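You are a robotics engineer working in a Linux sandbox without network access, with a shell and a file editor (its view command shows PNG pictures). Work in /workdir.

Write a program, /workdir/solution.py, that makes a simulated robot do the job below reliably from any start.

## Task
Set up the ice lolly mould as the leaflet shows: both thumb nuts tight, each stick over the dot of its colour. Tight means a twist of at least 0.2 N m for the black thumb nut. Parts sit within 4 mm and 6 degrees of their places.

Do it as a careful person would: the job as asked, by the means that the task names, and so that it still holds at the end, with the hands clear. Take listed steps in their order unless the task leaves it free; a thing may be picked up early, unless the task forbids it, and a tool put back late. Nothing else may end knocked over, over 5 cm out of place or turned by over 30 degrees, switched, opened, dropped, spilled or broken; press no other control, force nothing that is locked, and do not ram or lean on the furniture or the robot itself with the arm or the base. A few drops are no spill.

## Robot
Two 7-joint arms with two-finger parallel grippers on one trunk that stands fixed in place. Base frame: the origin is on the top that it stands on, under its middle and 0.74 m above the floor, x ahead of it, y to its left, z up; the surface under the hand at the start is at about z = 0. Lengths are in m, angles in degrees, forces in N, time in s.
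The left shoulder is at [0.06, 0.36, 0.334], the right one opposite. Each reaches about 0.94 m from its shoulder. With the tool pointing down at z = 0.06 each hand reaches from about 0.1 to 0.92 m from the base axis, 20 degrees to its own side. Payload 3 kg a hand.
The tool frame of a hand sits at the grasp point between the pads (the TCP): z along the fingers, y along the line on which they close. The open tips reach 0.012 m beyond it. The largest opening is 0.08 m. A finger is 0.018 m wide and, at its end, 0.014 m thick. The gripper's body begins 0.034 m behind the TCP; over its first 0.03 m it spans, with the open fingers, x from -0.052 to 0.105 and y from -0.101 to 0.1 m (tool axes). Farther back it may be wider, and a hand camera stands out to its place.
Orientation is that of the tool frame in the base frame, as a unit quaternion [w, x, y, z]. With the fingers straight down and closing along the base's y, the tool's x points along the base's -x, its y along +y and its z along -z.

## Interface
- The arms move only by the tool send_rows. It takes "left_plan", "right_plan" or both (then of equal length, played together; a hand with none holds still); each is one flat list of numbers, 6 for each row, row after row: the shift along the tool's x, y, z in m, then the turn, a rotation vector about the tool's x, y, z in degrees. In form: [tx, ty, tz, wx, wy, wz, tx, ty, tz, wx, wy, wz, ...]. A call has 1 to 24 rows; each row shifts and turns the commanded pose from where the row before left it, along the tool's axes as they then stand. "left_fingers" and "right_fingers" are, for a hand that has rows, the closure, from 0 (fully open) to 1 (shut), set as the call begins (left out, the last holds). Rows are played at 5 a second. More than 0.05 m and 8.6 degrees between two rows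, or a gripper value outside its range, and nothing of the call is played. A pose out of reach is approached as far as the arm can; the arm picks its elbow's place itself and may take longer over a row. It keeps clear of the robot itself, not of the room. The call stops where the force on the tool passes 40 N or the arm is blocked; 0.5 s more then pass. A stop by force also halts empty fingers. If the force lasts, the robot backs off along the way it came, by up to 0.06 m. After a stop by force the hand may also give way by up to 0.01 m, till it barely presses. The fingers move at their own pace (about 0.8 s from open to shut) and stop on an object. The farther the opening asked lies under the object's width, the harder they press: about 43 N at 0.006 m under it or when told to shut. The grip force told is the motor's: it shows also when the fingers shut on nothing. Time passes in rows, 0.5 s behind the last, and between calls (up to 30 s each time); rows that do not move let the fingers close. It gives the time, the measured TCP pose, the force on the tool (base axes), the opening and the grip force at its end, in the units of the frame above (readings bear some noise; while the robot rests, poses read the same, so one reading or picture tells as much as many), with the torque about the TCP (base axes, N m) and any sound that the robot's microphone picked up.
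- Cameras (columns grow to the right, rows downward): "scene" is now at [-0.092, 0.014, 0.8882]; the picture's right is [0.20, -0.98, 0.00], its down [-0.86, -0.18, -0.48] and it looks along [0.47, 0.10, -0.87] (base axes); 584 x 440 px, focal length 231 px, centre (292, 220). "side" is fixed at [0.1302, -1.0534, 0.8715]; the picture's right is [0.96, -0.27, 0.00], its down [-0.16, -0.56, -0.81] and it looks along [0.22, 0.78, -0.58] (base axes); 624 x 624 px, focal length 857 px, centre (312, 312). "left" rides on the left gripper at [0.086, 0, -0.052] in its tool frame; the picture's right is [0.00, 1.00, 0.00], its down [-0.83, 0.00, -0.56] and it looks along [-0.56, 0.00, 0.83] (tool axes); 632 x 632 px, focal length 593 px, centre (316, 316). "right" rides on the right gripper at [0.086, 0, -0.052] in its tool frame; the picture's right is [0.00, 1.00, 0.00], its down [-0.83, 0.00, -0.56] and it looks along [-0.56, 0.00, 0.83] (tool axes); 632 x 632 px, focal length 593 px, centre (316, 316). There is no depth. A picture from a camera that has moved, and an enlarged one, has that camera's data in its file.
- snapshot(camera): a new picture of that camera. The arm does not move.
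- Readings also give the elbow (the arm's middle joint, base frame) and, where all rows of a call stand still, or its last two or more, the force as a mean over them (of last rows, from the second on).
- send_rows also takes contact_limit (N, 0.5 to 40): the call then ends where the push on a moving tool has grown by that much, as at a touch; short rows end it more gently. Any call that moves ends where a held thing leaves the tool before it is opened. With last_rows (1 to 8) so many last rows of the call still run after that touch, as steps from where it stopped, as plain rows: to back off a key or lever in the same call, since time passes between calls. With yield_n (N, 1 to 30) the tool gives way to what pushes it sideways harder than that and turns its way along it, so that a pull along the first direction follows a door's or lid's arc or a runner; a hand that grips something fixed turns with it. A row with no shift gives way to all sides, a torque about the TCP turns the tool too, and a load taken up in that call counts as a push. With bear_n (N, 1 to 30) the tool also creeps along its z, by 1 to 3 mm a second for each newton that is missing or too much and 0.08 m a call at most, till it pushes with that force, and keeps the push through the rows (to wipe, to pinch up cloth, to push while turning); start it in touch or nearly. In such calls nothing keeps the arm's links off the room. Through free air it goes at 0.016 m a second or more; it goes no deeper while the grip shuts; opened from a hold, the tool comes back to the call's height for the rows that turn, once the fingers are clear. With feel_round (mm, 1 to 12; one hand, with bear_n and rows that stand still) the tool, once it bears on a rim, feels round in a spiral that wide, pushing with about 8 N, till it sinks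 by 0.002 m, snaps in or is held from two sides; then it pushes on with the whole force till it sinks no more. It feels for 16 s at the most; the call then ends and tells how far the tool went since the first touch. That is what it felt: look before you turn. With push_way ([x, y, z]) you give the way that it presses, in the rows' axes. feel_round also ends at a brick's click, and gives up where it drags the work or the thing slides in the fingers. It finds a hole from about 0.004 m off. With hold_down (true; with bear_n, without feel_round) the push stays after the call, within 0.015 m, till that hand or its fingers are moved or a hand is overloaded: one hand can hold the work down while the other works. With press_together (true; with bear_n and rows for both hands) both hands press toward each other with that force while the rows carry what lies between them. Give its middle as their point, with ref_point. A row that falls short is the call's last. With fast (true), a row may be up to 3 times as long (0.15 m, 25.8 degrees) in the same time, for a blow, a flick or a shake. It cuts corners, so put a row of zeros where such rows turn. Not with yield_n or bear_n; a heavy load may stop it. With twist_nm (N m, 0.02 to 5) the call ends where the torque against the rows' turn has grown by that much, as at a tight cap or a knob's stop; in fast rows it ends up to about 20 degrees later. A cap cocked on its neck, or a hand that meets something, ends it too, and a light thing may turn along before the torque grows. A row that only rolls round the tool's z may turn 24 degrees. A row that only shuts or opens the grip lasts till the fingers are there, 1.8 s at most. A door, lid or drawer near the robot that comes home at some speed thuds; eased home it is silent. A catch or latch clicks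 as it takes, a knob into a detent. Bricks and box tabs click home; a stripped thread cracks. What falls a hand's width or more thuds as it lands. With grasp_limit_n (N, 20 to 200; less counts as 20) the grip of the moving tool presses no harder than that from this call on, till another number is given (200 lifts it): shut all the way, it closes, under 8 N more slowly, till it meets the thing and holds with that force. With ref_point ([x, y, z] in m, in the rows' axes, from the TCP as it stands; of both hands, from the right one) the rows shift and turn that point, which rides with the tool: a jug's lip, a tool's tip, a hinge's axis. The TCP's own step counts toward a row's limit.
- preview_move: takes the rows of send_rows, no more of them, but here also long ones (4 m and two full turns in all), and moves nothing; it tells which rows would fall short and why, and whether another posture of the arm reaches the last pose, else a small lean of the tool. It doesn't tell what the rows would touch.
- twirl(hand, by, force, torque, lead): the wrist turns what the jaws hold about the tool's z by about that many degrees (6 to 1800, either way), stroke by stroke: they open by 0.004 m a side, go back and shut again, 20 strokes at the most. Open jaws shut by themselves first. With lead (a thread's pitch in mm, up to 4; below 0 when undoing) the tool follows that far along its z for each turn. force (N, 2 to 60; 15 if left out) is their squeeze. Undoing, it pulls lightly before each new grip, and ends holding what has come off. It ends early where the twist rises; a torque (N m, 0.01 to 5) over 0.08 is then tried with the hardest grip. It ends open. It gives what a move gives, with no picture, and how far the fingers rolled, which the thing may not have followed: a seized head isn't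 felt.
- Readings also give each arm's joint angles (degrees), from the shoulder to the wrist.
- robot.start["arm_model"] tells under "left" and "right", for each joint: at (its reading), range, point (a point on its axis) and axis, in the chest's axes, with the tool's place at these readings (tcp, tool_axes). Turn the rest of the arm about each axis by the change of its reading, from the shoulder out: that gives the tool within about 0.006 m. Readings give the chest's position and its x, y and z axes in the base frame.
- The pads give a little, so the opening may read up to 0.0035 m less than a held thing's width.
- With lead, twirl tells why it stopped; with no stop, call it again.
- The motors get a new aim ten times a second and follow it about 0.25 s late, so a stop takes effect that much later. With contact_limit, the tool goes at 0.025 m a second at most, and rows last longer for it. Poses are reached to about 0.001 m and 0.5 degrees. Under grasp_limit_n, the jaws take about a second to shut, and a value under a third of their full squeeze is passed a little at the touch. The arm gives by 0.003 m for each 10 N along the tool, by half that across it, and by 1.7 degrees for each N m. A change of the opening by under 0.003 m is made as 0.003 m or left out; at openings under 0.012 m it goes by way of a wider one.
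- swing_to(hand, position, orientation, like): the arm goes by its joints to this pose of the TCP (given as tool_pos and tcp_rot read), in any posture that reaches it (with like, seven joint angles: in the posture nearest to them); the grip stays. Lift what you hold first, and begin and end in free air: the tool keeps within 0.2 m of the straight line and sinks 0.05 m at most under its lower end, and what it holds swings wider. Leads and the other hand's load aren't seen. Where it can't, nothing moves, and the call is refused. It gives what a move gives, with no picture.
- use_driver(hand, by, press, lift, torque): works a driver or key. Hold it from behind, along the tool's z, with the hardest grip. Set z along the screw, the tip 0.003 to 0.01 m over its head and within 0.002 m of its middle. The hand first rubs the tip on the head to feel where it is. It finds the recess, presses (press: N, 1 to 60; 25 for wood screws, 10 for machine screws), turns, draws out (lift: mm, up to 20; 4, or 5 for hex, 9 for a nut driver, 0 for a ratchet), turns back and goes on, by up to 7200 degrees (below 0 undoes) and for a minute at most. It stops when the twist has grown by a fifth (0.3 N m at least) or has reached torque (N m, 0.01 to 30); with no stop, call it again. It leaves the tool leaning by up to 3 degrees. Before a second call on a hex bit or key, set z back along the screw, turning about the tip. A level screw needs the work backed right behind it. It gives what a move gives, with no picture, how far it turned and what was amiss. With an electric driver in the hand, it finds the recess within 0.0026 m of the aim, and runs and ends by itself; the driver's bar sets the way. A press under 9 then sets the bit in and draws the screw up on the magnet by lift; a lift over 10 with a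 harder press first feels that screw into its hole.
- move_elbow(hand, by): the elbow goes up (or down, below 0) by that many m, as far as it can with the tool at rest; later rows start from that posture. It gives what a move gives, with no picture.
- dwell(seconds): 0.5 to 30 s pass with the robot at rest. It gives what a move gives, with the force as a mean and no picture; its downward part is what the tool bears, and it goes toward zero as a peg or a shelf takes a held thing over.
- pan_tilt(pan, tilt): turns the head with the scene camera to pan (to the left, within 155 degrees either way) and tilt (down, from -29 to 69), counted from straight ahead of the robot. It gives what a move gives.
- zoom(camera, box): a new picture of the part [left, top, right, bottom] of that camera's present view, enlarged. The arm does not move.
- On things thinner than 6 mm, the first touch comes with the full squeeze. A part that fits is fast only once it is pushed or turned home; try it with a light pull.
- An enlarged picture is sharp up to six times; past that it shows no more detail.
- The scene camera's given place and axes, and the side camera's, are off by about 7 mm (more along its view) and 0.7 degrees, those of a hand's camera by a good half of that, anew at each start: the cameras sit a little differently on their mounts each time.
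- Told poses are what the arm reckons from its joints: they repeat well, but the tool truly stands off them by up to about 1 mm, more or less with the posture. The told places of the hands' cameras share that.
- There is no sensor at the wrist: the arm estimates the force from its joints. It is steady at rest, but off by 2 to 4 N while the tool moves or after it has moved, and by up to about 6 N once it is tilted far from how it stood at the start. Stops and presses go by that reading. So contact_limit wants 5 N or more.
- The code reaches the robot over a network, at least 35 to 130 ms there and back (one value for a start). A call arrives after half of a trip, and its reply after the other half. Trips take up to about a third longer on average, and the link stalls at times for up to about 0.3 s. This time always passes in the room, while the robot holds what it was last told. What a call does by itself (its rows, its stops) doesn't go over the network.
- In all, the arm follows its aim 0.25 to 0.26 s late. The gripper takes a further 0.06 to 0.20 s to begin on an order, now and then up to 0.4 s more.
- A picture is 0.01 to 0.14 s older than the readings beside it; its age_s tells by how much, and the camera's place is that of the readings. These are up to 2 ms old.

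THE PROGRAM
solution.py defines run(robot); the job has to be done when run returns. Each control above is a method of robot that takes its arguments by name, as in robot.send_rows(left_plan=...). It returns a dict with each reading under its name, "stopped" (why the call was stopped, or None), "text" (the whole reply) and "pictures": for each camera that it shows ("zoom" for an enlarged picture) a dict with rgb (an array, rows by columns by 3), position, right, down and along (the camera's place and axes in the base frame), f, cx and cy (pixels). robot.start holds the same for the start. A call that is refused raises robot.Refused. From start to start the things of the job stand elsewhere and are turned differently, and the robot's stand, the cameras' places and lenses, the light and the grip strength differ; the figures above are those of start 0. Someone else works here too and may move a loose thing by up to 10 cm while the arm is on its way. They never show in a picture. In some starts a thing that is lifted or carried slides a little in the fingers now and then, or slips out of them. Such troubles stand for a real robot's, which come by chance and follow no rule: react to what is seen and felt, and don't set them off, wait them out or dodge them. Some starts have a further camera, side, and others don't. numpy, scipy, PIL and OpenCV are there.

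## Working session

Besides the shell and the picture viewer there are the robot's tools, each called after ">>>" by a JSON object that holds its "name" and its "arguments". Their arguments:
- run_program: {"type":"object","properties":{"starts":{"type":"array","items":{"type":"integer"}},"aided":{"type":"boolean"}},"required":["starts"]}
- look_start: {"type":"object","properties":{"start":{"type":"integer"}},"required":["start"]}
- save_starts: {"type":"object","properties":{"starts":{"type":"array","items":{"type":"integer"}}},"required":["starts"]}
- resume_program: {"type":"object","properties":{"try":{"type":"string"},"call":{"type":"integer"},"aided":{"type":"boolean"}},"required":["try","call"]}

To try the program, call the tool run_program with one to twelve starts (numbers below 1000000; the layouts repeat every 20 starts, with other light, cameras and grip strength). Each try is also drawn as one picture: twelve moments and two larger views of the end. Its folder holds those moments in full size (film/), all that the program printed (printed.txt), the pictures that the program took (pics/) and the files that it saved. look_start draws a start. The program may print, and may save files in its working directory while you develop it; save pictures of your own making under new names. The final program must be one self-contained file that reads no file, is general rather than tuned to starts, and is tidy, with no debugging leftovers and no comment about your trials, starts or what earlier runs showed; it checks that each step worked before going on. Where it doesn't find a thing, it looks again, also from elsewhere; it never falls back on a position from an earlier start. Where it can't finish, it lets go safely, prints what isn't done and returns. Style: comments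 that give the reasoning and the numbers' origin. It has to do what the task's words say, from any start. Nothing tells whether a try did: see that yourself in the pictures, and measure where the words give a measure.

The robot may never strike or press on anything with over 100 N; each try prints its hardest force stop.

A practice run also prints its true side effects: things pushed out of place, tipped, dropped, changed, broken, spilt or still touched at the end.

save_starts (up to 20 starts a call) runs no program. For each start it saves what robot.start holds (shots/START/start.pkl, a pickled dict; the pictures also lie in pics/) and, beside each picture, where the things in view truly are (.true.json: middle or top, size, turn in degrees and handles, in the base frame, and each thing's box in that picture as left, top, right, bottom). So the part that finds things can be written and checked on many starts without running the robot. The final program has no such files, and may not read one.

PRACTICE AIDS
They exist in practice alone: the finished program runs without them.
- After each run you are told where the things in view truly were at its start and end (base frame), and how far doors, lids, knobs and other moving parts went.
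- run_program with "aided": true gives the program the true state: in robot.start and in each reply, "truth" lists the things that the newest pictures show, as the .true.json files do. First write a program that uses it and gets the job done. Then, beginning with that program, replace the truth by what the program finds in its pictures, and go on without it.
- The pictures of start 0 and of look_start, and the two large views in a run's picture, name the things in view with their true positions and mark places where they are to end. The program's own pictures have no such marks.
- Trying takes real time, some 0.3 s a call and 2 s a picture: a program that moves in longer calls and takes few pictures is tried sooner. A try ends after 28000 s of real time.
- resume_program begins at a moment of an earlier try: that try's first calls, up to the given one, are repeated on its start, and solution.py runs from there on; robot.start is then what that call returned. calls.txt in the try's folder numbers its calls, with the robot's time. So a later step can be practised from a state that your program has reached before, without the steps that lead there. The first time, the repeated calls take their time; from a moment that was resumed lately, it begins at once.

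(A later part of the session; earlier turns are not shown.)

```bash
cd /workdir && wc -l src/*.py && cat src/p7_job.py
```

```text
   250 src/p1_parts.py
   327 src/p2_vision.py
   250 src/p3_arm.py
   230 src/p4_plan.py
   398 src/p5_find.py
   425 src/p6_handle.py
   398 src/p7_job.py
  2278 total
# ---------------------------------------------------------------- the job

LEAD = 1.25             # mm a turn: the studs are M8
LEAD_IN = 0.004         # how far a nut drops over a stud before its thread bites
TORQUE = 0.32           # N m: the 0.2 asked for, and a margin for the arm's estimate
SQUEEZE = 26            # N: the jaws then yield at 0.36 N m; the loose frame stands 0.5
NUT_Z = BAR_Z + NUT.depth
TOLERANCE = 0.004       # the task's, here applied to each corner of a part
NO_PLAN = (np.inf, None, None)      # a plan: its cost, the way to the part and the way on


def better(*plans):
    return min(plans, key=lambda plan: plan[0])


class Job(Handler):
    def __init__(self, robot):
        super().__init__(robot)
        self.tight = []
        self.tried = []         # the remedies used since the last step that worked

    def seats(self, shape):
        """The free seats for parts of one shape."""
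        taken = [thing.seat for thing in self.all(shape)]
        if shape is CUP:        # its foot is 4 mm narrower than the pocket on each side
            seats = [Seat(self.frame, i, pose(x, 0, RIM_Z), DECK_Z + CUP.depth - RIM_Z, 0.002)
                     for i, x in enumerate(PLACES)]
        elif shape is BAR:      # its holes are 1 mm wider than the studs
            seats = [Seat(self.frame, 0, pose(z=BAR_Z), STUD_Z - RIM_Z, 0.0008)]
        elif shape is NUT:
            seats = [Seat(self.frame, i, pose(x, 0, STUD_Z + NUT.depth - LEAD_IN), LEAD_IN, 0.001)
                     for i, x in enumerate(STUDS)]
        else:                   # the slots are 1.6 mm bigger than the blade, both ways
            seats = [Seat(bar, i, pose(x, 0, HANDLE), shape.depth - HANDLE, 0.0007)
                     for bar in self.seated(BAR) for i, x in enumerate(PLACES) if self.dots[i] == shape.key]
        return [seat for seat in seats if seat.index not in taken]

    def transfer(self, thing, pickup, seat):
        """The best plan that takes a part to a seat with one grip."""
        clutter = self.clutter(but=[thing])
        best = NO_PLAN
        for grip, arm in itertools.product(GRIPS[thing.shape], self.arms):
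            up = 2 * grip.cost < best[0] - 0.5 and pickup(arm, grip)
            down = up and up.cost + grip.cost < best[0] - 0.5 and self.way_in(arm, grip, thing, seat, clutter)
            if down:
                best = better(best, (up.cost + down.cost, up, down))
        return best

    def detour(self, thing, pickup, seat=None):
        """The best plan that takes a part to a spare place; if a seat is given, to one from
        which it can be taken on to that."""
        shape, clutter = thing.shape, self.clutter(but=[thing])
        holds = list(itertools.product(self.arms, GRIPS[shape]))
        ups = cheapest(pickup(*hold) for hold in holds)
        holds = [(arm, grip) for arm, grip in holds if ups and seat and (shape is not NUT or grip.at[1, 1] == 1)]
        onward = cheapest(self.way_in(*hold, thing, seat, clutter) for hold in holds)
        if onward and shape in (CUP, NUT):      # these may have to be righted in stages
            onward += cheapest(Way(10 + grip.cost, arm, grip) for arm, grip in holds
                               if stance(shape, grip, RESTS[shape][int(tilt(grip.at) > 170)]) is not None)

        def best_at(place, options, spread):
            pairs = [(way, self.way(way.arm, way.grip, thing, place @ where, spread, clutter))
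                     for way, where in options]
            return better(NO_PLAN, *((a.cost + b.cost, a, b) for a, b in pairs if b))

        for rest in RESTS[shape] + [None] * (not seat):
            firsts, seconds = ([(way, where) for way in ways
                                if (where := stance(shape, way.grip, rest)) is not None][:4]
                               for ways in (ups, onward))
            places = self.spare_places(shape, firsts[0][1], clutter) if firsts and (seconds or not seat) else []
            best = NO_PLAN
            for count, place in enumerate(places):
                cost, up, down = best_at(place, firsts, RELEASE)
                if cost < best[0]:
                    best = better(best, (cost + (best_at(place, seconds, SPREAD)[0] if seat else 0), up, down))
                if count > 48 and best[1]:
                    break
            if best[1]:
                return best
        return NO_PLAN

    def put_aside(self, thing, pickup=None, seat=None):
        """Take a part to a spare place.  False if there is no way to."""
        _, up, down = self.detour(thing, pickup or self.pickups(thing), seat)
        if up:
            log('DETOUR', thing.shape.name, up.arm.side, round(up.cost, 1), round(down.cost, 1), up.grip.lean, bool(seat), fmt(up.grip.at), fmt(thing.pose), fmt(down.where))  #DEV
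            self.pick_up(thing, up)
            self.set_down(down)
        return bool(up)

    def make_room(self, things, seats=()):
        """Where no hand gets at parts or their seats, move them, or else what is in the way."""
        places = [thing.centre for thing in things] + [seat.pose[:3, 3] for seat in seats]
        # The hand reaches 0.12 m from its fingers, and clears what is under 0.03 m high.
        gaps = {other: cdist(places, points).min() for other in self.loose() if other not in things
                and (points := apply(other.pose, other.shape.skin))[:, 2].max() > 0.03}
        others = sorted((other for other in gaps if gaps[other] < 0.12), key=gaps.get)
        fallen = [other for other in others if tilt(other.pose) > 10]
        astray = [thing for thing in self.loose() if thing in things
                  and (tilt(thing.pose) > 10 or thing.shape not in STICKS.values())]
        postures = [posture for posture in PARKED if posture is not self.rest and self.tried.count(0) < 2]
        remedies = [(self.park, postures), (self.put_aside, self.held() or fallen), (self.sweep, astray),
                    (self.put_aside, astray), (self.put_aside, others)]
        for i in sorted(range(2 if self.held() else len(remedies)), key=self.tried.count):
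            self.tried.append(i)
            if any(map(*remedies[i])):
                return
        raise Trouble(f"no hand gets at the {things[0].shape.name}")

    def advance(self, shape):
        """Seat one part of a shape, or else bring one to a better place."""
        save(self)  #DEV
        things, seats = self.held() or self.loose(shape), self.seats(shape)
        if not things:
            raise Trouble(f"no loose {shape.name} was found")
        pickups = [self.pickups(thing) for thing in things]
        plans = [[self.transfer(thing, pickup, seat) for seat in seats] for thing, pickup in zip(things, pickups)]
        # Pair all parts and seats, so that an easy move doesn't use up a part that a hard seat needs.
        costs = np.array([[min(plan[0], 30) for plan in row] for row in plans])
        for i, j in sorted(zip(*linear_sum_assignment(costs)), key=lambda pair: costs[pair]):
            _, up, down = plans[i][j]
            if up:
                log('PLAN', shape.name, up.arm.side, round(up.cost, 1), round(down.cost, 1), up.grip.lean, down.short, seats[j].index, fmt(up.grip.at), fmt(things[i].pose))  #DEV
                self.pick_up(things[i], up)
                self.put_in(seats[j], down)
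                return
            if self.put_aside(things[i], pickups[i], seats[j]):
                return
        self.make_room(things, seats)

    def put_in(self, seat, way):
        """Take the held part to its seat, and see that it has gone home."""
        arm, thing = way.arm, way.arm.held
        self.travel(arm, way.joints)
        self.insert(seat, way)
        self.let_go(way)
        for _ in range(3):
            view = arm.look()
            thing.pose = seat.pose
            if thing.shape is not BAR:
                thing.pose = self.see_base(seat.base, [view]) @ seat.local
            found, off = self.sits(thing, [view], seat.deep)
            if norm(off, axis=1).max() < TOLERANCE:
                thing.pose, thing.seat = seat.pose, seat.index
                return
            if thing.shape is NUT or off[:, 2].max() < 0.003:
                break
            thing.pose = found
            arm = self.ease_home(thing)
        self.lose(thing)
        raise Trouble(f"the {thing.shape.name} does not sit in its place")

    def sits(self, thing, views, rise=0.0):
        """A part's pose as seen at its place or up to rise over it, and how far off its corners are."""
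        shape = thing.shape
        slack = (0.001, 0.001, 0.005, 1, 2, 1) if shape is BAR else (0.001, 0.001, 0.003, 2, 2, 2)
        score = 0
        for z in np.arange(0, rise + 0.001, 0.008):
            for key in (None, "any") if shape is NUT else (None,):      # it may stand against the black mast
                option = fit(shape, raised(thing.pose, z), views, slack, 6 if key else 20,
                             floor=BAR_Z if shape in STICKS.values() else 0, key=key)
                if option[1] > score + 0.1 and (not key or looks_right(shape, option[0], views[0])):
                    found, score = option
        if score < 0.4:
            log('sits', shape.name, round(score, 2))  #DEV
            self.lose(thing)
            raise Trouble(f"the {shape.name} is not to be seen in its place")
        off = apply(found, shape.solids[0]) - apply(thing.pose, shape.solids[0])
        log('sits', shape.name, fmt(inv(thing.pose) @ found), round(1000 * norm(off, axis=1).max(), 1), round(score, 2))  #DEV
        return found, off

    def ease_home(self, thing):
        """Take a part that hangs in its seat by its high end and feel it down; returns the arm."""
        clutter = self.clutter(but=[thing])
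        ways = cheapest(self.way(arm, grip, thing, thing.pose, RELEASE, clutter)
                        for arm in self.arms for grip in GRIPS[thing.shape] if abs(grip.lean) <= 30)
        if not ways:
            raise Trouble(f"no hand gets at the {thing.shape.name}")
        way = min(ways, key=lambda way: way.cost - 1000 * (thing.pose @ way.grip.at)[2, 3])
        arm, goal = way.arm, thing.pose @ way.grip.tool
        log('EASE', arm.side, fmt(way.grip.at))  #DEV
        arm.fingers(way.grip.width + RELEASE)
        self.travel(arm, way.joints)
        arm.line(way.low)
        if not arm.line(goal, 0.02, touch=8):
            raise Trouble(f"the fingers met something on the way to the {thing.shape.name}")
        arm.fingers(0)
        arm.held, arm.grip, arm.grasp = thing, way.grip, way.grip.tool
        self.feel_in(arm, 2)
        self.let_go(way)
        return arm

    def plan_strokes(self, nut):
        """The way to stand plumb over a nut, and how far the hand can roll there in one go."""
        clutter, plan = self.clutter(but=[nut]), NO_PLAN
        # The pads reach its head at every height if the tips stay 0.003 m over the bar.
        where = level(nut.pose, NUT_Z + 0.001)
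        for way in cheapest(self.way(arm, grip, nut, where, SPREAD, clutter)
                            for arm in self.arms for grip in GRIPS[NUT] if not grip.cost):
            # Strokes are as long as the wrist and the room for the hand's camera allow.
            poses = [where @ way.grip.tool @ pose(yaw=roll) for roll in range(0, 151, 15)]
            for stroke in (150, 105, 75, 45):
                if way.cost + 500 / stroke < plan[0]:
                    cost = self.reach(way.arm, poses[:1 + stroke // 15], 0.04, clutter)[0]
                    plan = better(plan, (way.cost + 500 / stroke + cost, way, stroke))
        plan[1] and log('TIGHTEN', plan[1].arm.side, round(plan[0], 1), plan[2], plan[1].joints.round())  #DEV
        return plan[1:]

    def straddle(self, nut, way):
        """Centre the open fingers over a nut's stud by eye, and bring them down round it."""
        self.see_base(self.frame, [way.arm.look()])
        start = level(nut.pose, NUT_Z + 0.001) @ way.grip.tool
        way.arm.line(raised(start, 0.02))
        if not way.arm.line(start, 0.02, touch=8):
            raise Trouble("the fingers met something on the way to the thumb nut")

    def wind(self, nut, way, stroke):
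        """Turn stroke by stroke, till the twist rises or the hand has dragged the frame aside."""
        arm, start = way.arm, way.arm.aim
        for _ in range(1200 // stroke):
            arm.line(start)
            stopped = arm.call("twirl", hand=arm.side, by=stroke, torque=TORQUE, lead=LEAD)["stopped"]
            arm.aim = arm.tool
            if arm.gap < way.grip.width + 0.004:    # where it has no room, it ends with the jaws shut
                arm.fingers(way.grip.width + SPREAD)
            if stopped and "nothing" in stopped:
                self.lose(nut)
                raise Trouble("the thumb nut is not on its stud")
            if stopped and "rose to the torque" not in stopped and "too hard" not in stopped:
                arm.barred += [way.low @ pose(yaw=roll) for roll in range(-30, 31, 15)]
                raise Trouble(f"the thumb nut could not be turned: {stopped}")
            if stopped or norm((arm.tool - start)[:2, 3]) > 0.0025:
                return

    def wrench(self, way):
        """Turn a nut on with the jaws as a torque wrench; True once it forces them apart.

        The arm's own torque readings are off by up to 0.2 N m, but the opening is exact.
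        The head is an octagon, 0.002 m wider over its corners, with sides of 0.0103 m.  So
        it takes over 0.2 N m to lift even the weakest jaws (20 N) off its flats, and with
        the pads' friction 0.014 m times their squeeze.
        """
        arm, start, least = way.arm, way.arm.aim, np.inf
        for _ in range(2):      # going back by one side, the jaws meet the head as they left it
            arm.line(start)
            arm.fingers(0, SQUEEZE)
            for roll in range(5, 46, 5):
                least = min(least, arm.gap)
                arm.line(start @ pose(yaw=roll))
                log('WRENCH', roll, arm.gap, arm.read("finger_force"), arm.read("ft_torque")[2])  #DEV
                if forced := arm.gap > least + 0.0013:
                    break
            arm.fingers(way.grip.width + SPREAD)
            if forced:
                break
        return forced

    def tighten(self, nut):
        """Run a nut down its stud until it is tight."""
        save(self)  #DEV
        way, stroke = self.plan_strokes(nut)
        if not way:
            self.make_room([nut])
            return
        arm = way.arm
        arm.fingers(way.grip.width + SPREAD)
        self.travel(arm, way.joints)
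        # From the lead-in to the bar it is 8 mm, or 6.4 turns: two rounds, if none is cut short.
        for _ in range(12):
            self.straddle(nut, way)
            self.wind(nut, way, stroke)
            arm.line(raised(arm.aim, 0.04), 0.06)
            # Off the stud's axis, dragging the frame raises the twist too.  So centre anew.
            self.straddle(nut, way)
            tight = self.wrench(way)
            arm.line(raised(arm.aim, 0.04), 0.06)
            if tight:
                view = arm.look()
                nut.pose[2, 3] = NUT_Z
                self.see_base(self.frame, [view])
                self.confirm(nut, [view])
                self.tight.append(nut)
                return
        arm.barred.append(way.low)
        raise Trouble("the thumb nut does not get tight")

    def confirm(self, thing, views):
        """Check by eye that a seated part is in its place."""
        if norm(self.sits(thing, views)[1], axis=1).max() > TOLERANCE:
            self.lose(thing)
            raise Trouble(f"the {thing.shape.name} does not sit in its place")

    def note_seated(self):
        """Count those parts as seated that a search has found in their places."""
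        for thing in self.loose():
            shape = thing.shape
            for seat in self.seats(shape):
                off = min(norm(apply(thing.pose, shape.solids[0]) - apply(goal, shape.solids[0]), axis=1).max()
                          for goal in seat.goals(shape))
                if shape is NUT:        # anywhere along its stud
                    off = norm((thing.pose - seat.pose)[:3, 3] * (1, 1, 0.25))
                if off < TOLERANCE:
                    thing.pose, thing.seat = seat.pose, seat.index

    def last_look(self):
        """Check the whole mould from both sides.  The nuts keep the bar on, and the bar the cups in."""
        middle = apply(self.frame.pose, (0, 0, BAR_Z))
        arm = min(self.arms, key=lambda arm: abs(norm(middle - arm.shoulder) - 0.5))
        views = [self.view_of(arm, middle, heading(self.frame.pose) + side, 0.31) for side in (90, -90)]
        views = [view for view in views if view] or self.overhead()
        self.see_base(self.frame, views)
        for thing in self.seated(NUT, *STICKS.values()):
            self.confirm(thing, views)

    def undone(self):
        """What is left to do, in the leaflet's order, each with the step that does it."""
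        left = []
        for shape, count in COUNTS.items():
            if shape is NUT:
                left += [("a thumb nut is not tight", self.tighten, nut)
                         for nut in self.seated(NUT) if nut not in self.tight]
            left += [(f"a {shape.name} is not in its place", self.advance, shape)] * (count - len(self.seated(shape)))
        return left

    def lift(self, arm):
        """Bring a hand up from among the things, in short steps that the arm can make."""
        if not arm.held and arm.read("finger_force") > 5:
            arm.fingers(arm.gap + RELEASE)
        clutter = self.clutter()
        for _ in range(5):
            if arm.aim[2, 3] > CARRY_Z + (arm.held.shape.depth if arm.held else 0):
                return
            up = above(arm.aim, 0.035)
            steps = [up, arm.aim @ pose(z=-0.035), pose(*0.025 * unit(up[:2, 3] - arm.shoulder[:2])) @ up]
            steps.sort(key=lambda step: self.reach(arm, [step], arm.gap, clutter)[1] is None)
            arm.line(next(filter(arm.can_go, steps), arm.aim), 0.05)

    def work(self):
        """Do step after step.  After a trouble, look again and go on from what is seen."""
        surveys, troubles, fewest, fresh = 0, 0, np.inf, False
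        # Without a trouble there are 17 steps; a detour adds one.
        for _ in range(80):
            try:
                if not fresh:
                    self.robot.tag = 'review' if self.ends else 'survey'  #DEV
                    for arm in self.arms:
                        self.lift(arm)
                    if self.ends:
                        self.review()
                    else:
                        surveys += 1
                        self.survey(surveys - 1)
                    self.note_seated()
                fresh = False
                if not self.undone():
                    self.robot.tag = 'last'  #DEV
                    return self.last_look()
                _, step, what = self.undone()[0]
                for thing in self.held():
                    if thing.shape is not what:     # it was taken up only to make room
                        step, what = self.put_aside, thing
                self.robot.tag = getattr(what, 'name', 'twirl').split()[-1]  #DEV
                step(what)
                fresh = True
                if len(self.undone()) < fewest:
                    troubles, fewest, self.tried = 0, len(self.undone()), []
                    self.park(PARKED[0])
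                    for arm in self.arms:
                        arm.barred.clear()
            except Trouble as trouble:
                print(f"Trouble: {trouble}.")
                log('TROUBLE', trouble)  #DEV
                if isinstance(trouble, Slip):
                    self.lose(trouble.thing)
                troubles += 1
                if troubles > 7:        # in a row, with nothing gained
                    return None

    def leave(self):
        """Put down what is still held, and take the hands away."""
        for arm in sorted(self.arms, key=lambda arm: not arm.held):
            with contextlib.suppress(Trouble):
                self.lift(arm)
                if arm.held:
                    self.put_aside(arm.held)
            with contextlib.suppress(Trouble):
                if not arm.held:
                    self.travel(arm, self.rest)


def run(robot):
    job = Job(robot)
    try:
        job.work()
    finally:
        job.leave()
    left = [text for text, _, _ in job.undone()]
    print("Not done: " + "; ".join(left) + "." if left else "The mould is set up, and both nuts are tight.")
```

```bash
cd /workdir && ./ln 027_start78 355 385; echo ------; ./ln 027_start71 200 215; echo -----; ./ln 027_start76 428 440
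```

```text
#355 616.5 rows l  p[0.2843 -0.1257 0.1539] F[1.0 0.0 -2.4] g0.0423/0.1 q[24 18 40 130 -19 38 -38]
#356 617.3 rows l  p[0.2842 -0.1258 0.1538] F[0.9 0.0 -2.4] g0.0423/0.2 q[24 18 40 130 -19 38 -38]
base guide bar (159.2 -133.9 99.0 y3.8 t0.0) (158.8 -134.0 99.2 y3.3 t0.0) 0.94
base frame (158.8 -134.0 0.0 y3.3 t0.0) (158.7 -134.3 -0.0 y3.6 t0.1) 0.85
#358 619.2 rows l  p[0.2839 -0.1265 0.1349] F[1.2 -1.2 -0.6] g0.0423/0.0 q[33 19 31 130 -17 35 6]
#359 620.8 rows l {'contact_limit': 8} p[0.2841 -0.1264 0.1144] F[0.6 0.6 -1.5] g0.0423/0.1 q[34 22 30 130 -19 33 8]
#360 621.5 rows l  p[0.2842 -0.1264 0.1146] F[0.6 0.6 -1.4] g0.0423/0.1 q[34 21 30 130 -19 33 8]
#361 629.9 twirl l {'by': 150 'torque': 0.32 'lead': 1.25} p[0.2852 -0.1261 0.1141] F[-0.5 -1.2 -0.5] g0.0413/0.0 q[9 33 55 128 -43 40 -127] !! fingers rolled: 150.0 strokes: 2
#362 634.5 rows l  p[0.2847 -0.1264 0.1137] F[1.6 -0.7 -1.6] g0.0413/0.1 q[35 22 29 130 -19 33 7]
#363 643.2 twirl l {'by': 150 'torque': 0.32 'lead': 1.25} p[0.2848 -0.1258 0.1131] F[0.0 -0.3 -0.7] g0.0387/0.0 q[10 32 54 128 -43 40 -127] !! fingers rolled: 150.0 strokes: 2
#364 647.8 rows l  p[0.285 -0.126 0.1136] F[1.1 0.1 -0.2] g0.0387/0.0 q[35 21 29 130 -18 33 6]
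#365 655.9 twirl l {'by': 150 'torque': 0.32 'lead': 1.25} p[0.2849 -0.1258 0.1129] F[0.0 -0.7 -1.2] g0.041/0.0 q[10 32 54 128 -42 40 -128] !! fingers rolled: 150.0 strokes: 2
#366 660.7 rows l  p[0.2847 -0.126 0.1151] F[0.0 0.0 -0.4] g0.041/0.0 q[36 21 28 130 -18 33 7]
#367 669.1 twirl l {'by': 150 'torque': 0.32 'lead': 1.25} p[0.2845 -0.1253 0.1142] F[2.4 -0.4 -0.2] g0.0415/0.0 q[10 32 54 128 -42 40 -127] !! fingers rolled: 150.0 strokes: 2
#368 673.7 rows l  p[0.2847 -0.1269 0.1148] F[0.6 -0.2 -1.7] g0.0415/0.0 q[36 21 28 130 -18 32 6]
#369 682.4 twirl l {'by': 150 'torque': 0.32 'lead': 1.25} p[0.2841 -0.1247 0.1141] F[0.6 0.1 -1.7] g0.0387/0.1 q[10 32 54 128 -41 40 -128] !! fingers rolled: 150.0 strokes: 2
#370 687.0 rows l  p[0.285 -0.1272 0.114] F[0.3 -0.7 -0.5] g0.0387/0.2 q[37 21 28 130 -18 33 6]
#371 693.7 twirl l {'by': 150 'torque': 0.32 'lead': 1.25} p[0.2842 -0.1248 0.1147] F[2.0 2.1 2.3] g0.0262/18.2 q[14 29 50 129 -38 38 -110] !! stopped: the force on the tool passed its limit at 40 N (the readings are from after th
#372 694.6 rows l {'lim': 200 'fingers': 0.475} p[0.283 -0.1247 0.1136] F[0.9 0.0 -1.4] g0.0423/0.2 q[14 29 50 129 -38 38 -109]
TROUBLE the thumb nut could not be turned: the force on the tool passed its limit at 40 N (the readings are from after the stop)
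#374 696.1 rows l  p[0.2833 -0.1243 0.1481] F[2.0 -1.0 -1.1] g0.0423/0.0 q[10 25 55 129 -32 41 -113]
#376 697.5 rows l  p[0.2831 -0.1242 0.1835] F[-1.6 0.7 -0.7] g0.0423/0.1 q[5 20 61 129 -26 44 -117]
#377 700.4 swing_to l  p[0.4389 0.3211 0.5522] F[2.2 -2.8 -2.0] g0.0423/0.1 q[-16 -15 32 102 -23 118 -78]
#378 702.0 swing_to l  p[0.3615 0.6613 0.5286] F[2.7 0.2 -1.9] g0.0423/0.0 q[-40 -5 6 95 -20 118 -39]
#379 702.8 rows l  p[0.3621 0.6606 0.5287] F[3.7 0.6 -1.0] g0.0423/0.0 q[-40 -5 6 95 -21 118 -40]
#381 704.6 swing_to l  p[0.3618 0.4099 0.5282] F[3.1 0.3 -1.4] g0.0423/0.0 q[-7 -21 0 110 -4 125 -8]
#382 705.4 rows l  p[0.3618 0.4098 0.5282] F[3.3 0.0 -0.4] g0.0423/0.2 q[-7 -21 1 110 -4 125 -8]
#384 707.1 swing_to l  p[0.362 0.1593 0.5282] F[2.8 -0.1 -1.8] g0.0423/0.1 q[22 -14 2 104 16 121 28]
#385 707.9 rows l  p[0.3619 0.1602 0.5284] F[2.5 0.0 -2.0] g0.0423/0.1 q[22 -14 2 104 16 121 28]
------
#200 322.6 rows r  p[0.3073 -0.0763 0.2333] F[0.9 -0.1 0.4] g0.0542/0.0 q[42 -22 7 157 4 44 -165]
base frame (261.5 -104.3 0.0 y31.1 t0.0) (261.3 -104.7 -0.9 y31.1 t0.2) 0.84
sits cup (-0.6 0.6 0.4 y-0.3 t0.7) 1.0 0.88
PLAN cup right 5.1 2.3 -20 0 1 (0.0 0.0 -11.0 y0.0 t0.0) (236.1 440.6 81.9 y122.4 t0.0)
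#202 324.1 rows r {'lim': 200 'fingers': 0.238} p[0.3073 -0.0763 0.2332] F[0.9 -0.2 0.3] g0.0612/0.1 q[42 -22 7 157 4 44 -165]
#203 327.8 swing_to r  p[0.3119 0.3722 0.2548] F[0.1 0.5 -0.1] g0.0612/0.1 q[33 52 53 75 -28 56 -42]
#204 329.0 rows r  p[0.2606 0.4021 0.236] F[1.0 2.4 0.4] g0.0612/0.0 q[40 55 50 73 -29 54 -37]
#205 329.8 rows r  p[0.2602 0.4021 0.2359] F[1.3 3.0 -0.1] g0.0612/0.0 q[40 55 50 73 -29 54 -37]
see cup (236.1 440.6 81.9 y122.4 t0.0) (236.7 440.8 80.8 y122.0 t0.0) 1.0 True
#207 331.6 rows r  p[0.2371 0.4394 0.1189] F[0.2 -0.4 2.4] g0.0612/0.1 q[50 69 44 61 -32 49 -38]
#208 332.4 rows r  p[0.2374 0.4392 0.119] F[0.8 0.1 2.0] g0.0612/0.1 q[50 69 44 61 -32 49 -38]
see cup (236.7 440.8 80.8 y122.0 t0.0) (237.0 440.4 81.8 y122.0 t0.1) 0.96 True
 both (237.1 440.2 81.9 y122.0 t0.1)
#210 333.9 rows r {'contact_limit': 8} p[0.2376 0.4393 0.1104] F[2.7 1.6 1.1] g0.0612/0.0 q[50 69 44 60 -32 49 -38] !! right hand out of reach approached as far as the arm can: row 4 (row 4: the arm would meet the robot's body; sh
TROUBLE the right arm fell short: None
#212 335.3 rows r  p[0.238 0.4391 0.1451] F[-0.6 1.4 0.6] g0.0612/0.1 q[50 66 44 62 -31 51 -37]
#214 336.8 rows r  p[0.2434 0.4287 0.1773] F[1.3 2.3 0.4] g0.0612/0.0 q[47 62 46 66 -30 52 -37]
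#215 337.9 rows r  p[0.2953 0.3987 0.1973] F[-0.5 1.8 0.7] g0.0612/0.0 q[39 59 49 71 -30 53 -40]
-----
#428 796.3 swing_to r  p[0.3957 -0.3803 0.3727] F[-0.9 1.4 -1.0] g0.042/0.1 q[14 -21 -38 137 31 98 -28]
#429 799.7 swing_to r  p[0.1282 -0.5819 0.1683] F[2.1 -0.6 -1.0] g0.042/0.1 q[7 69 -94 152 56 120 -26]
#430 800.5 rows r  p[0.1283 -0.5818 0.1683] F[2.3 -0.4 -0.9] g0.042/0.1 q[7 69 -94 152 56 120 -26]
see thumb nut (191.4 -476.7 35.0 y59.2 t0.0) (191.3 -477.1 35.3 y57.8 t0.0) 0.92 True
#432 802.7 rows r  p[0.1898 -0.4799 0.0738] F[0.0 -0.2 0.4] g0.042/0.1 q[28 68 -78 168 83 114 -17]
#433 803.5 rows r  p[0.1896 -0.48 0.074] F[0.0 -0.3 0.2] g0.042/0.1 q[28 68 -78 168 83 114 -17]
see thumb nut (191.3 -477.1 35.3 y57.8 t0.0) (191.4 -477.2 36.6 y54.7 t0.0) 1.0 True
 both (191.3 -477.2 36.0 y56.5 t0.0)
#435 805.9 rows r {'contact_limit': 8} p[0.1893 -0.4802 0.05] F[0.3 -0.8 -0.6] g0.042/0.1 q[24 68 -72 166 87 112 -18] !! right hand out of reach approached as far as the arm can: row 8 (row 8: the arm would meet the robot's body; 
TROUBLE the right arm fell short: None
#436 preview right hand would fall short: row 1 2 3 4 (row 1: the arm would meet the robot's body; short by 0.007 m and 0.0 degrees; another posture of the arm reaches the last pose)
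#438 807.6 rows r  p[0.1747 -0.5031 0.0728] F[1.0 2.2 -2.4] g0.042/0.1 q[20 70 -78 164 80 115 -20]
#440 809.2 rows r  p[0.1745 -0.5017 0.108] F[2.0 0.9 -1.6] g0.042/0.1 q[24 70 -86 166 74 118 -18]
```

```bash
cd /workdir && cat src/p3_arm.py src/p4_plan.py
```

```text
# ---------------------------------------------------------------- the arms

BENCH = ((-0.08, -0.9), (0.76, 0.9))    # the most that the table can span, from the arms' feet on
DOWN = pose(pitch=180)                  # the tool with its fingers straight down
# The hand camera as drawn: 0.0864 m out, 0.052 m back, leaning in by 34.2 degrees.
LEAN = 34.22
MOUNT = pose(0.0864, 0, -0.052, pitch=-LEAN) @ pose(yaw=90)
# Shoulder to elbow to wrist to TCP with all joints at zero, from arm_model's points.
UPPER_ARM, FOREARM = np.array([0.0825, 0, 0.316]), np.array([-0.0825, 0, 0.384])
WRIST = np.array([-0.088, 0, 0.207])
OPEN = 0.08


class Trouble(Exception):
    """A step did not work out; it may be tried again after a new look."""


class Slip(Trouble):
    """A part has left the fingers."""

    def __init__(self, thing):
        super().__init__(f"the {thing.shape.name} slipped out of the fingers")
        self.thing = thing


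class Refusal(Trouble):
    """The robot would not begin a move."""


def finger_solids(gap):
    """The fingers as the hand camera sees them, in the tool's frame."""
    return [np.array([(x, side * (gap / 2 + y), z) for x in (-0.0105, 0.0105)
                      for y, z in ((0, 0.013), (0.016, 0.013), (0, -0.034), (0.034, -0.034))])
            for side in (-1, 1)]


@functools.cache
def hand_boxes(gap):
    """Low and high corners of boxes around the hand, in the tool's frame."""
    g = gap / 2
    return np.array([
        ((-0.009, g, -0.010), (0.009, g + 0.015, 0.012)),           # finger tips
        ((-0.009, -g - 0.015, -0.010), (0.009, -g, 0.012)),
        ((-0.011, g, -0.034), (0.011, g + 0.026, -0.010)),          # finger roots
        ((-0.011, -g - 0.026, -0.034), (0.011, -g, -0.010)),
        ((-0.023, -0.102, -0.070), (0.023, 0.102, -0.034)),         # palm
        ((-0.032, -0.102, -0.100), (0.032, 0.102, -0.070)),
        ((-0.052, -0.025, -0.125), (0.118, 0.025, -0.042)),         # camera and its clamp
        ((-0.047, -0.095, -0.160), (0.047, 0.095, -0.100))])        # last link


def balls(a, b, radius):
    """Balls (x, y, z, radius) that fill a rod from a to b."""
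    span = np.subtract(b, a)
    count = int(norm(span) / 0.03) + 2
    rod = np.full((count, 4), radius)
    rod[:, :3] = a + np.arange(count)[:, None] / (count - 1) * span
    return rod


# The head's mast leans back from a bracket on a round foot between the arms.
MAST = np.vstack([balls((0, 0, 0.11), (-0.16, 0, 0.85), 0.025),
                  balls((-0.08, 0, 0.08), (0.04, 0, 0.08), 0.036),
                  balls((0, 0, 0.01), (0, 0, 0.04), 0.055)])


class Arm:
    def __init__(self, robot, readings, side):
        self.robot, self.readings, self.side = robot, readings, side
        model = robot.start["arm_model"][side]
        self.shoulder = np.add(robot.start["chest position"], model["point"][0])
        self.column = balls(self.shoulder * (1, 1, 0), self.shoulder, 0.069)
        self.low, self.high = np.array(model["range"], float).T
        self.out = 1 if side == "left" else -1
        # The left arm is the right one's mirror image: its rolling joints count backwards.
        self.signs = np.where(np.arange(7) % 2, 1, -self.out)
        self.mount = MOUNT
        self.barred = []            # poses that the robot would not or could not reach
        self.aim = self.tool        # the commanded pose, from which rows count
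        self.held = self.grip = None
        self.grasp = None           # the tool in the held part's frame, as last measured

    def read(self, name):
        return np.array(self.readings[f"{self.side}_{name}"], float)

    @property
    def tool(self):
        return rigid(Rotation.from_quat(np.roll(self.read("tcp_rot"), -1)).as_matrix(),
                     self.read("tool_pos"))

    @property
    def joints(self):
        return self.read("joint angles")

    @property
    def gap(self):
        return float(self.read("finger_gap"))

    def forward(self, joints):
        """The tool's pose at these joint angles, and balls that fill the moving links."""
        q = joints * self.signs
        R = turn(2, q[0]) @ turn(1, q[1]) @ turn(2, q[2])
        elbow = self.shoulder + R @ UPPER_ARM
        R = R @ turn(1, q[3])
        wrist, elbow_axis = elbow + R @ FOREARM, R[:, 1]
        R = R @ turn(2, q[4]) @ turn(1, q[5])
        tool = rigid(R @ turn(2, q[6]), wrist + R @ WRIST)
        return tool, np.vstack([balls(elbow - 0.05 * elbow_axis, elbow + 0.05 * elbow_axis, 0.065),
                                balls(elbow, wrist, 0.07),
                                balls(wrist - 0.055 * R[:, 1], wrist + 0.055 * R[:, 1], 0.055),
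                                balls(*apply(tool, [(0, 0, -0.17), (0, 0, -0.25)]), 0.05)])

    def postures(self, tool):
        """All joint angles that reach a pose, in closed form for each angle of joint 7."""
        q7 = np.arange(self.low[6], self.high[6], 1.5) * self.signs[6]
        R6 = tool[:3, :3] @ turn(2, -q7)
        span = tool[:3, 3] - R6 @ WRIST - self.shoulder
        with np.errstate(invalid="ignore"):
            # The span from shoulder to wrist sets the elbow by the law of cosines.
            bend = np.arccos(((span ** 2).sum(1) - UPPER_ARM @ UPPER_ARM - FOREARM @ FOREARM)
                             / (2 * norm(UPPER_ARM) * norm(FOREARM)))
            q4 = np.degrees(bend + np.arctan2(*UPPER_ARM[::2]) - np.arctan2(*FOREARM[::2]))
            # Joints 5 and 6 turn that span as the hand sees it into the forearm's.
            u = turn(1, -q4) @ UPPER_ARM + FOREARM
            v = np.einsum("nji,nj->ni", R6, span)
            first = np.arcsin(-v[:, 1] / u[:, 0])
            found = []
            for q5 in (first, np.pi - first):
                q6 = np.arctan2(u[:, 0] * np.cos(q5), u[:, 2]) - np.arctan2(v[:, 0], v[:, 2])
                q5, q6 = np.degrees([q5, q6])
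                R = R6 @ turn(1, -q6) @ turn(2, -q5) @ turn(1, -q4)
                q1, q2, q3 = np.degrees([np.arctan2(R[:, 1, 2], R[:, 0, 2]), np.arccos(R[:, 2, 2]),
                                         np.arctan2(R[:, 2, 1], -R[:, 2, 0])])
                found += [np.stack([q1, q2, q3, q4, q5, q6, q7], 1),
                          np.stack([q1 + 180, -q2, q3 + 180, q4, q5, q6, q7], 1)]
            q = np.vstack(found) * self.signs
            q[:, :6] = (q[:, :6] + 180) % 360 - 180
        return q[np.isfinite(q).all(1)]

    def strain(self, q):
        """How awkward postures are: near a joint's end, stretched, or twisted."""
        room = np.minimum(q - self.low, self.high - q)
        room[..., 3] = np.minimum(room[..., 3], q[..., 3] - 30)     # straight at 27 degrees
        room[..., 5] = np.minimum(room[..., 5], q[..., 5] + 5)      # wrist singular at 0
        cost = (((16 - room).clip(0) / 8) ** 2).sum(-1)
        cost += (q[..., 2] / 70) ** 2 + (q[..., 4] / 110) ** 2 + ((100 - q[..., 3]).clip(0) / 40) ** 2
        return np.where(room.min(-1) > 5, cost, np.inf)

    def upper(self, joints):
        """Balls that fill the arm from its foot to its elbow."""
        q = joints * self.signs
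        R = turn(2, q[0]) @ turn(1, q[1])
        return np.vstack([self.column, balls(self.shoulder - 0.08 * R[:, 1], self.shoulder + 0.08 * R[:, 1], 0.07),
                          balls(self.shoulder, self.shoulder + R @ turn(2, q[2]) @ UPPER_ARM, 0.07)])

    def body(self, joints):
        """Balls that fill the whole arm."""
        tool, links = self.forward(joints)
        return np.vstack([self.upper(joints), links, balls(*apply(tool, [(0, 0, -0.07), (0, 0, -0.1)]), 0.11)])

    def call(self, control, **arguments):
        """Send a control and keep its readings.  Notices a part that has gone."""
        try:
            reply = getattr(self.robot, control)(**arguments)
        except self.robot.Refused as refusal:
            raise Refusal(f"{control} was refused: {refusal}") from None
        self.readings.update(reply)
        if self.held and (self.gap < 0.3 * self.grip.width or "left the tool" in (reply["stopped"] or "")):
            thing, self.held, self.aim = self.held, None, self.tool
            thing.pose = self.tool @ inv(self.grasp)
            raise Slip(thing)
        return reply

    def rows(self, start, end, count):
        """Equal rows along the straight line between two poses."""
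        step = rotvec(inv(start) @ end) / count
        shift = (end[:3, 3] - start[:3, 3]) / count
        R, spin = start[:3, :3], Rotation.from_rotvec(step, degrees=True).as_matrix()
        rows = []
        for _ in range(count):
            rows += [*map(float, shift @ R), *map(float, step)]
            R = R @ spin
        return rows

    def can_go(self, *poses):
        """Whether the robot itself finds these straight moves in reach."""
        path = [self.aim, *poses]
        rows = sum((self.rows(a, b, 4) for a, b in zip(path, poses)), [])
        return "fall short" not in self.robot.preview_move(**{f"{self.side}_plan": rows})["text"]

    def line(self, goal, speed=0.15, touch=None):
        """Go straight to a pose.  With touch (N), stop at a contact and return False."""
        distance, angle = apart(self.aim, goal)
        # A row lasts 0.2 s and may turn by 8.6 degrees.
        left = int(max(1, np.ceil(distance / (0.2 * speed)), np.ceil(angle / 7.5)))
        limit = {"contact_limit": touch} if touch else {}
        while left:
            start, count = self.aim, min(left, 24)
            rows = self.rows(start, goal, left)[:6 * count]
            reply = self.call("send_rows", **{f"{self.side}_plan": rows}, **limit)
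            for row in np.reshape(rows, (-1, 6)):
                self.aim = self.aim @ nudge(row)
            left -= count
            if touch and reply["stopped"] and "as much as was asked" in reply["stopped"]:
                # The commanded pose stays on the line, as far along as the tool got.
                way = goal[:3, 3] - start[:3, 3]
                done = np.clip((self.tool - start)[:3, 3] @ way / (way @ way + 1e-12), 0, 1)
                self.aim = blend(start, goal, done)
                return False
            self.check(reply, goal)
        return True

    def swing(self, joints, halvings=3):
        """Go by the joints to a posture; in two halves, where one swing won't do."""
        start, goal = self.joints, self.forward(joints)[0]
        path = np.array([self.forward(q)[0][:3, 3] for q in np.linspace(start, joints, 9)])
        # swing_to's own bounds are 0.2 m off the line and 0.05 m down.
        if not halvings or (norm(path - np.linspace(path[0], path[-1], 9), axis=1).max() < 0.16
                            and path[:, 2].min() > path[[0, -1], 2].min() - 0.04):
            try:
                reply = self.call("swing_to", hand=self.side, position=goal[:3, 3].tolist(), like=joints.tolist(),
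                                  orientation=np.roll(Rotation.from_matrix(goal[:3, :3]).as_quat(), 1).tolist())
                self.aim = goal
                self.check(reply, goal)
                return
            except Refusal:
                if not halvings:
                    raise
        self.swing((start + joints) / 2, halvings - 1)
        self.swing(joints, halvings - 1)

    def check(self, reply, goal):
        """Make sure that the tool has followed its aim; if not, that goal is not tried again."""
        if reply["stopped"] or not near(self.tool, self.aim, 0.008, 3):
            self.aim = self.tool
            self.barred.append(goal)
            raise Trouble(f"the {self.side} arm fell short: {reply['stopped']}")

    def fingers(self, gap, force=200):
        """Drive the fingers to an opening; 200 N stands for no limit."""
        self.call("send_rows", grasp_limit_n=force,
                  **{f"{self.side}_plan": [0.0] * 6,
                     f"{self.side}_fingers": float(np.clip(1 - gap / OPEN, 0, 1))})

    def look(self):
        # A picture is older than its readings, so let the arm come to rest first.
        self.call("send_rows", **{f"{self.side}_plan": [0.0] * 6})
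        return View(self.robot.snapshot(camera=self.side)["pictures"][self.side], self)


# ---------------------------------------------------------------- planning moves

CORNERS = grid((0, 1), (0, 1), (0, 1))
# An idle arm waits out to its own side and high, where it hides nothing.  The bulge of
# its shoulder leaves the other arm room ahead of it, or in the second posture beside it.
PARKED = np.array([30.0, -15, -95, 116, -15, 75, 0]), np.array([-65.0, -10, 0, 120, 0, 72, 0])


def outside(boxes, points):
    """Each point's distance from the nearest of the boxes."""
    p, boxes = np.ascontiguousarray(points.T), boxes[..., None]
    beyond = np.maximum(np.maximum(boxes[:, 0] - p, p - boxes[:, 1]), 0)
    return np.sqrt((beyond ** 2).sum(1).min(0))


def box_room(boxes, where, clutter):
    """The least distance of boxes from the clutter, up to 0.03 m, and their corners."""
    corners = apply(where, np.where(CORNERS[:, None], boxes[:, 0], boxes[:, 1]).reshape(-1, 3))
    low, high = corners.min(0) - 0.03, corners.max(0) + 0.03
    close = clutter[slice(*np.searchsorted(clutter[:, 1], (low[1], high[1])))]
    close = close[(close[:, 2] > low[2]) & (close[:, 0] > low[0]) & (close[:, 0] < high[0])]
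    return outside(boxes, (close - where[:3, 3]) @ where[:3, :3]).min(initial=0.03), corners


def load_room(shape, where, clutter):
    return box_room(shape.box[None], where, clutter)[0]


def ball_room(boxes, where, *groups):
    """The least distance of boxes from some groups of balls."""
    spots = np.vstack(groups)
    return (outside(boxes, apply(inv(where), spots[:, :3])) - spots[:, 3]).min()


class Bench:
    """What stands where, and how the arms get about without touching it."""

    def __init__(self, robot):
        self.robot = robot
        readings = dict(robot.start)
        self.arms = [Arm(robot, readings, side) for side in ("left", "right")]
        self.things = []
        self.wall = 0.6         # how far ahead the arms may go; cautious until it is measured
        self.park(PARKED[0])

    def park(self, posture):
        """Choose how an idle arm waits.  The controller wants about 0.01 m between its own links."""
        self.rest = posture
        self.still = {arm: np.vstack([MAST, self.other(arm).body(posture)]) + (0, 0, 0, 0.01) for arm in self.arms}
        return True

    def other(self, arm):
        return self.arms[arm is self.arms[0]]

    def all(self, *shapes):
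        return [thing for thing in self.things if thing.shape in shapes]

    def held(self):
        return [arm.held for arm in self.arms if arm.held]

    def clutter(self, but=()):
        """Points on everything that the hand must not touch, in the order of their y."""
        but = [*but, *self.held()]
        points = np.vstack([np.zeros((0, 3))] + [apply(thing.pose, thing.shape.skin)
                                                 for thing in self.things if thing not in but])
        return np.asfortranarray(points[np.argsort(points[:, 1])])

    def floor(self, points):
        """The height of the table, or of the board on it, under each point."""
        height = np.zeros(np.shape(points)[:-1])
        for board in self.all(TRAY, HOLDER):
            over = np.abs(apply(inv(board.pose), points)) < board.shape.box[1]
            height = np.where(over[..., 0] & over[..., 1], BOARD_Z, height)
        return height

    def hand_room(self, tool, gap, clutter):
        """The hand's least distance from things, table and wall, counted up to 0.03 m."""
        room, corners = box_room(hand_boxes(gap), tool, clutter)
        return min(room, (corners[:, 2] - self.floor(corners)).min(), self.wall - corners[:, 0].max())

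    def own_room(self, arm, tool, gap):
        """The hand's least distance from the rest of the robot."""
        return ball_room(hand_boxes(gap), tool, self.still[arm], arm.column + (0, 0, 0, 0.01))

    def link_room(self, arm, joints, clutter):
        """The least distance of the arm's links from all of these."""
        links = arm.forward(joints)[1]
        low, high = links[:, :3].min(0) - 0.11, links[:, :3].max(0) + 0.11
        close = clutter[(clutter[:, 2] > low[2]) & (clutter[:, 0] < high[0])]
        spots = np.vstack([self.still[arm], np.c_[close, np.zeros(len(close))]])
        gaps = cdist(links[:, :3], spots[:, :3]) - links[:, 3:] - spots[:, 3]
        return min(gaps.min(), (links[:, 2] - links[:, 3]).min(),
                   self.wall - (links[:, 0] + links[:, 3]).max())

    def reach(self, arm, poses, gap, clutter):
        """The cost of going straight through these poses, and the posture to begin in."""
        if (any(self.hand_room(tool, gap, clutter) < 0.0004 for tool in poses[::-1])
                or any(near(tool, barred, 0.01, 5) for barred in arm.barred for tool in poses)):
            return np.inf, None
        own = min(self.own_room(arm, tool, gap) for tool in poses)
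        if own < 0 or not np.isfinite(arm.strain(arm.postures(poses[-1]))).any():
            return np.inf, None
        q = arm.postures(poses[0])
        cost = arm.strain(q)
        chain, cost = [q[cost < 10]], cost[cost < 10]
        for tool in poses[1:]:      # the arm takes the nearest posture; a jump means there is none
            q = arm.postures(tool)
            if not len(q) or not np.isfinite(cost).any():
                return np.inf, None
            q = q[cdist(chain[-1], q).argmin(1)]
            jump = np.abs(q - chain[-1]).max(1)
            cost = np.maximum(cost, arm.strain(q) + ((jump - 25).clip(0) / 10) ** 2)
            chain.append(q)
        best = np.inf, None
        cost = cost + (max(0, 0.04 - own) / 0.02) ** 2
        for i in np.argsort(cost)[::2]:
            if cost[i] > min(best[0] - 0.1, 10):
                break
            links = min(self.link_room(arm, q[i], clutter) for q in (chain[0], chain[-1]))
            total = cost[i] + (max(0, 0.04 - links) / 0.02) ** 2
            if links > 0.005 and total < best[0]:
                best = total, chain[0][i]
        return best

    def room_at(self, arm, joints, clutter):
        """The least distance of arm, hand and load from anything, in one posture."""
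        tool = arm.forward(joints)[0]
        rooms = [self.hand_room(tool, arm.gap, clutter), self.own_room(arm, tool, arm.gap),
                 self.link_room(arm, joints, clutter)]
        if arm.held:        # the robot keeps clear of itself, but knows nothing of its load
            shape, where = arm.held.shape, tool @ inv(arm.grasp)
            rooms += [load_room(shape, where, clutter),
                      ball_room(shape.box[None], where, self.still[arm], arm.upper(joints))]
        return min(rooms)

    def route(self, arm, goal, refused):
        """Postures to swing through, so that the way to the goal is clear."""
        clutter, start = self.clutter(), arm.joints

        def clear(a, b, margin):
            if any(np.abs(np.r_[a, b] - swing).max() < 12 for swing in refused):
                return False
            count = max(12, int(np.abs(b - a)[:6].max() / 4))
            return all(self.room_at(arm, a + k / count * (b - a), clutter) >= margin
                       for k in sorted(range(1, count), key=lambda k: k % 4))

        # Leaning the shoulder back lifts the hand and bending the elbow draws it in.
        # The arm's turn, its stretch and the hand's roll may each be done early or late.
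        vias = []
        for (lift, bend), (turned, stretched), rolled, twist in itertools.product(
                ((0, 0), (15, 0), (20, 20), (15, -15), (30, 0), (0, -25), (40, 25), (30, -20)),
                ((0.5, 0.5), (0.5, 0.2), (0.5, 0.8), (0.25, 0.25), (0.75, 0.75), (0, 0), (1, 1)),
                (0.5, 1, 0), (1, 0)):
            via = start + np.array([turned, stretched] * 3 + [rolled]) * (goal - start)
            via = via * (1, 1, twist, 1, twist, 1, 1) + (0, -lift, 0, bend, 0, lift - bend, 0)
            if np.isfinite(arm.strain(via)):
                vias.append(via)
        most = min(0.028, *(self.room_at(arm, q, clutter) for q in (start, goal)))
        for margin in (most - 0.003, min(most - 0.003, 0.008)):
            if clear(start, goal, margin):
                return [goal]
            firsts, lasts = [], []
            for via in vias:
                first, last = clear(start, via, margin), clear(via, goal, margin)
                if first and last:
                    return [via, goal]
                firsts, lasts = firsts + [via] * first, lasts + [via] * last
            for first, last in itertools.product(firsts[::4], lasts[::4]):
                if clear(first, last, margin):
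                    return [first, last, goal]
        return None

    def stand_off(self, arm, joints):
        """A posture like this one, 0.045 m or more from the mast and the other arm.
        Closer than that, swing_to may find no way, while straight moves still do."""
        tool, clutter = arm.forward(joints)[0], self.clutter()
        best, most = joints, self.own_room(arm, tool, arm.gap)
        for yaw in range(0, 360, 30) if most < 0.045 else ():
            aside = pose(*turn(2, yaw) @ (0.06, 0, 0.02)) @ tool
            q = min(arm.postures(aside), key=lambda q: norm(q - joints), default=joints)
            room = self.own_room(arm, aside, arm.gap)
            if (room > most and np.abs(q - joints).max() < 25 and arm.strain(q) < 10
                    and self.room_at(arm, q, clutter) > 0.008):
                best, most = q, room
        return best

    def travel(self, arm, joints):
        """Swing to a posture, after the other arm has made room."""
        idle = self.other(arm)
        if np.abs(idle.joints - self.rest)[:4].max() > 15 and joints is not self.rest:
            self.travel(idle, self.rest)
        here, refused = arm.joints, []
        start, goal = self.stand_off(arm, here), self.stand_off(arm, joints)
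        if start is not here:
            arm.line(arm.forward(start)[0])
        while len(refused) < 5 and (route := self.route(arm, goal, refused)):
            try:
                for posture in route:
                    arm.swing(posture)
                if goal is not joints:
                    arm.line(arm.forward(joints)[0])
                return
            except Refusal:
                refused.append(np.r_[arm.joints, posture])
        arm.barred.append(arm.forward(joints)[0])
        raise Refusal(f"the {arm.side} arm has no clear way")

    def look_from(self, arm, tools):
        """A picture from the best of some tool poses, each given with a cost; or None."""
        clutter = self.clutter()
        options = [(extra, *self.reach(arm, [tool], OPEN, clutter)) for extra, tool in tools]
        for _, cost, joints in sorted(options, key=lambda entry: entry[0] + entry[1])[:2]:
            if np.isfinite(cost) and self.room_at(arm, joints, clutter) > 0.005:
                with contextlib.suppress(Refusal):
                    self.travel(arm, joints)
                    return arm.look()
        return None

    def draw_back(self, arm):
        """Straight up and away from the wall, which a swing's arc could meet."""
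        x, y, z = arm.aim[:3, 3]
        arm.line(pose(min(0, self.wall - 0.22 - x), 0, max(0, 0.36 - z)) @ arm.aim, speed=0.2)


def facing(point, yaw, pitch, distance):
    """The tool pose whose camera looks at a point from that far."""
    R = (pose(yaw=yaw) @ DOWN @ pose(pitch=pitch))[:3, :3]
    return rigid(R, point - R @ apply(MOUNT, (0, 0, distance)))
```

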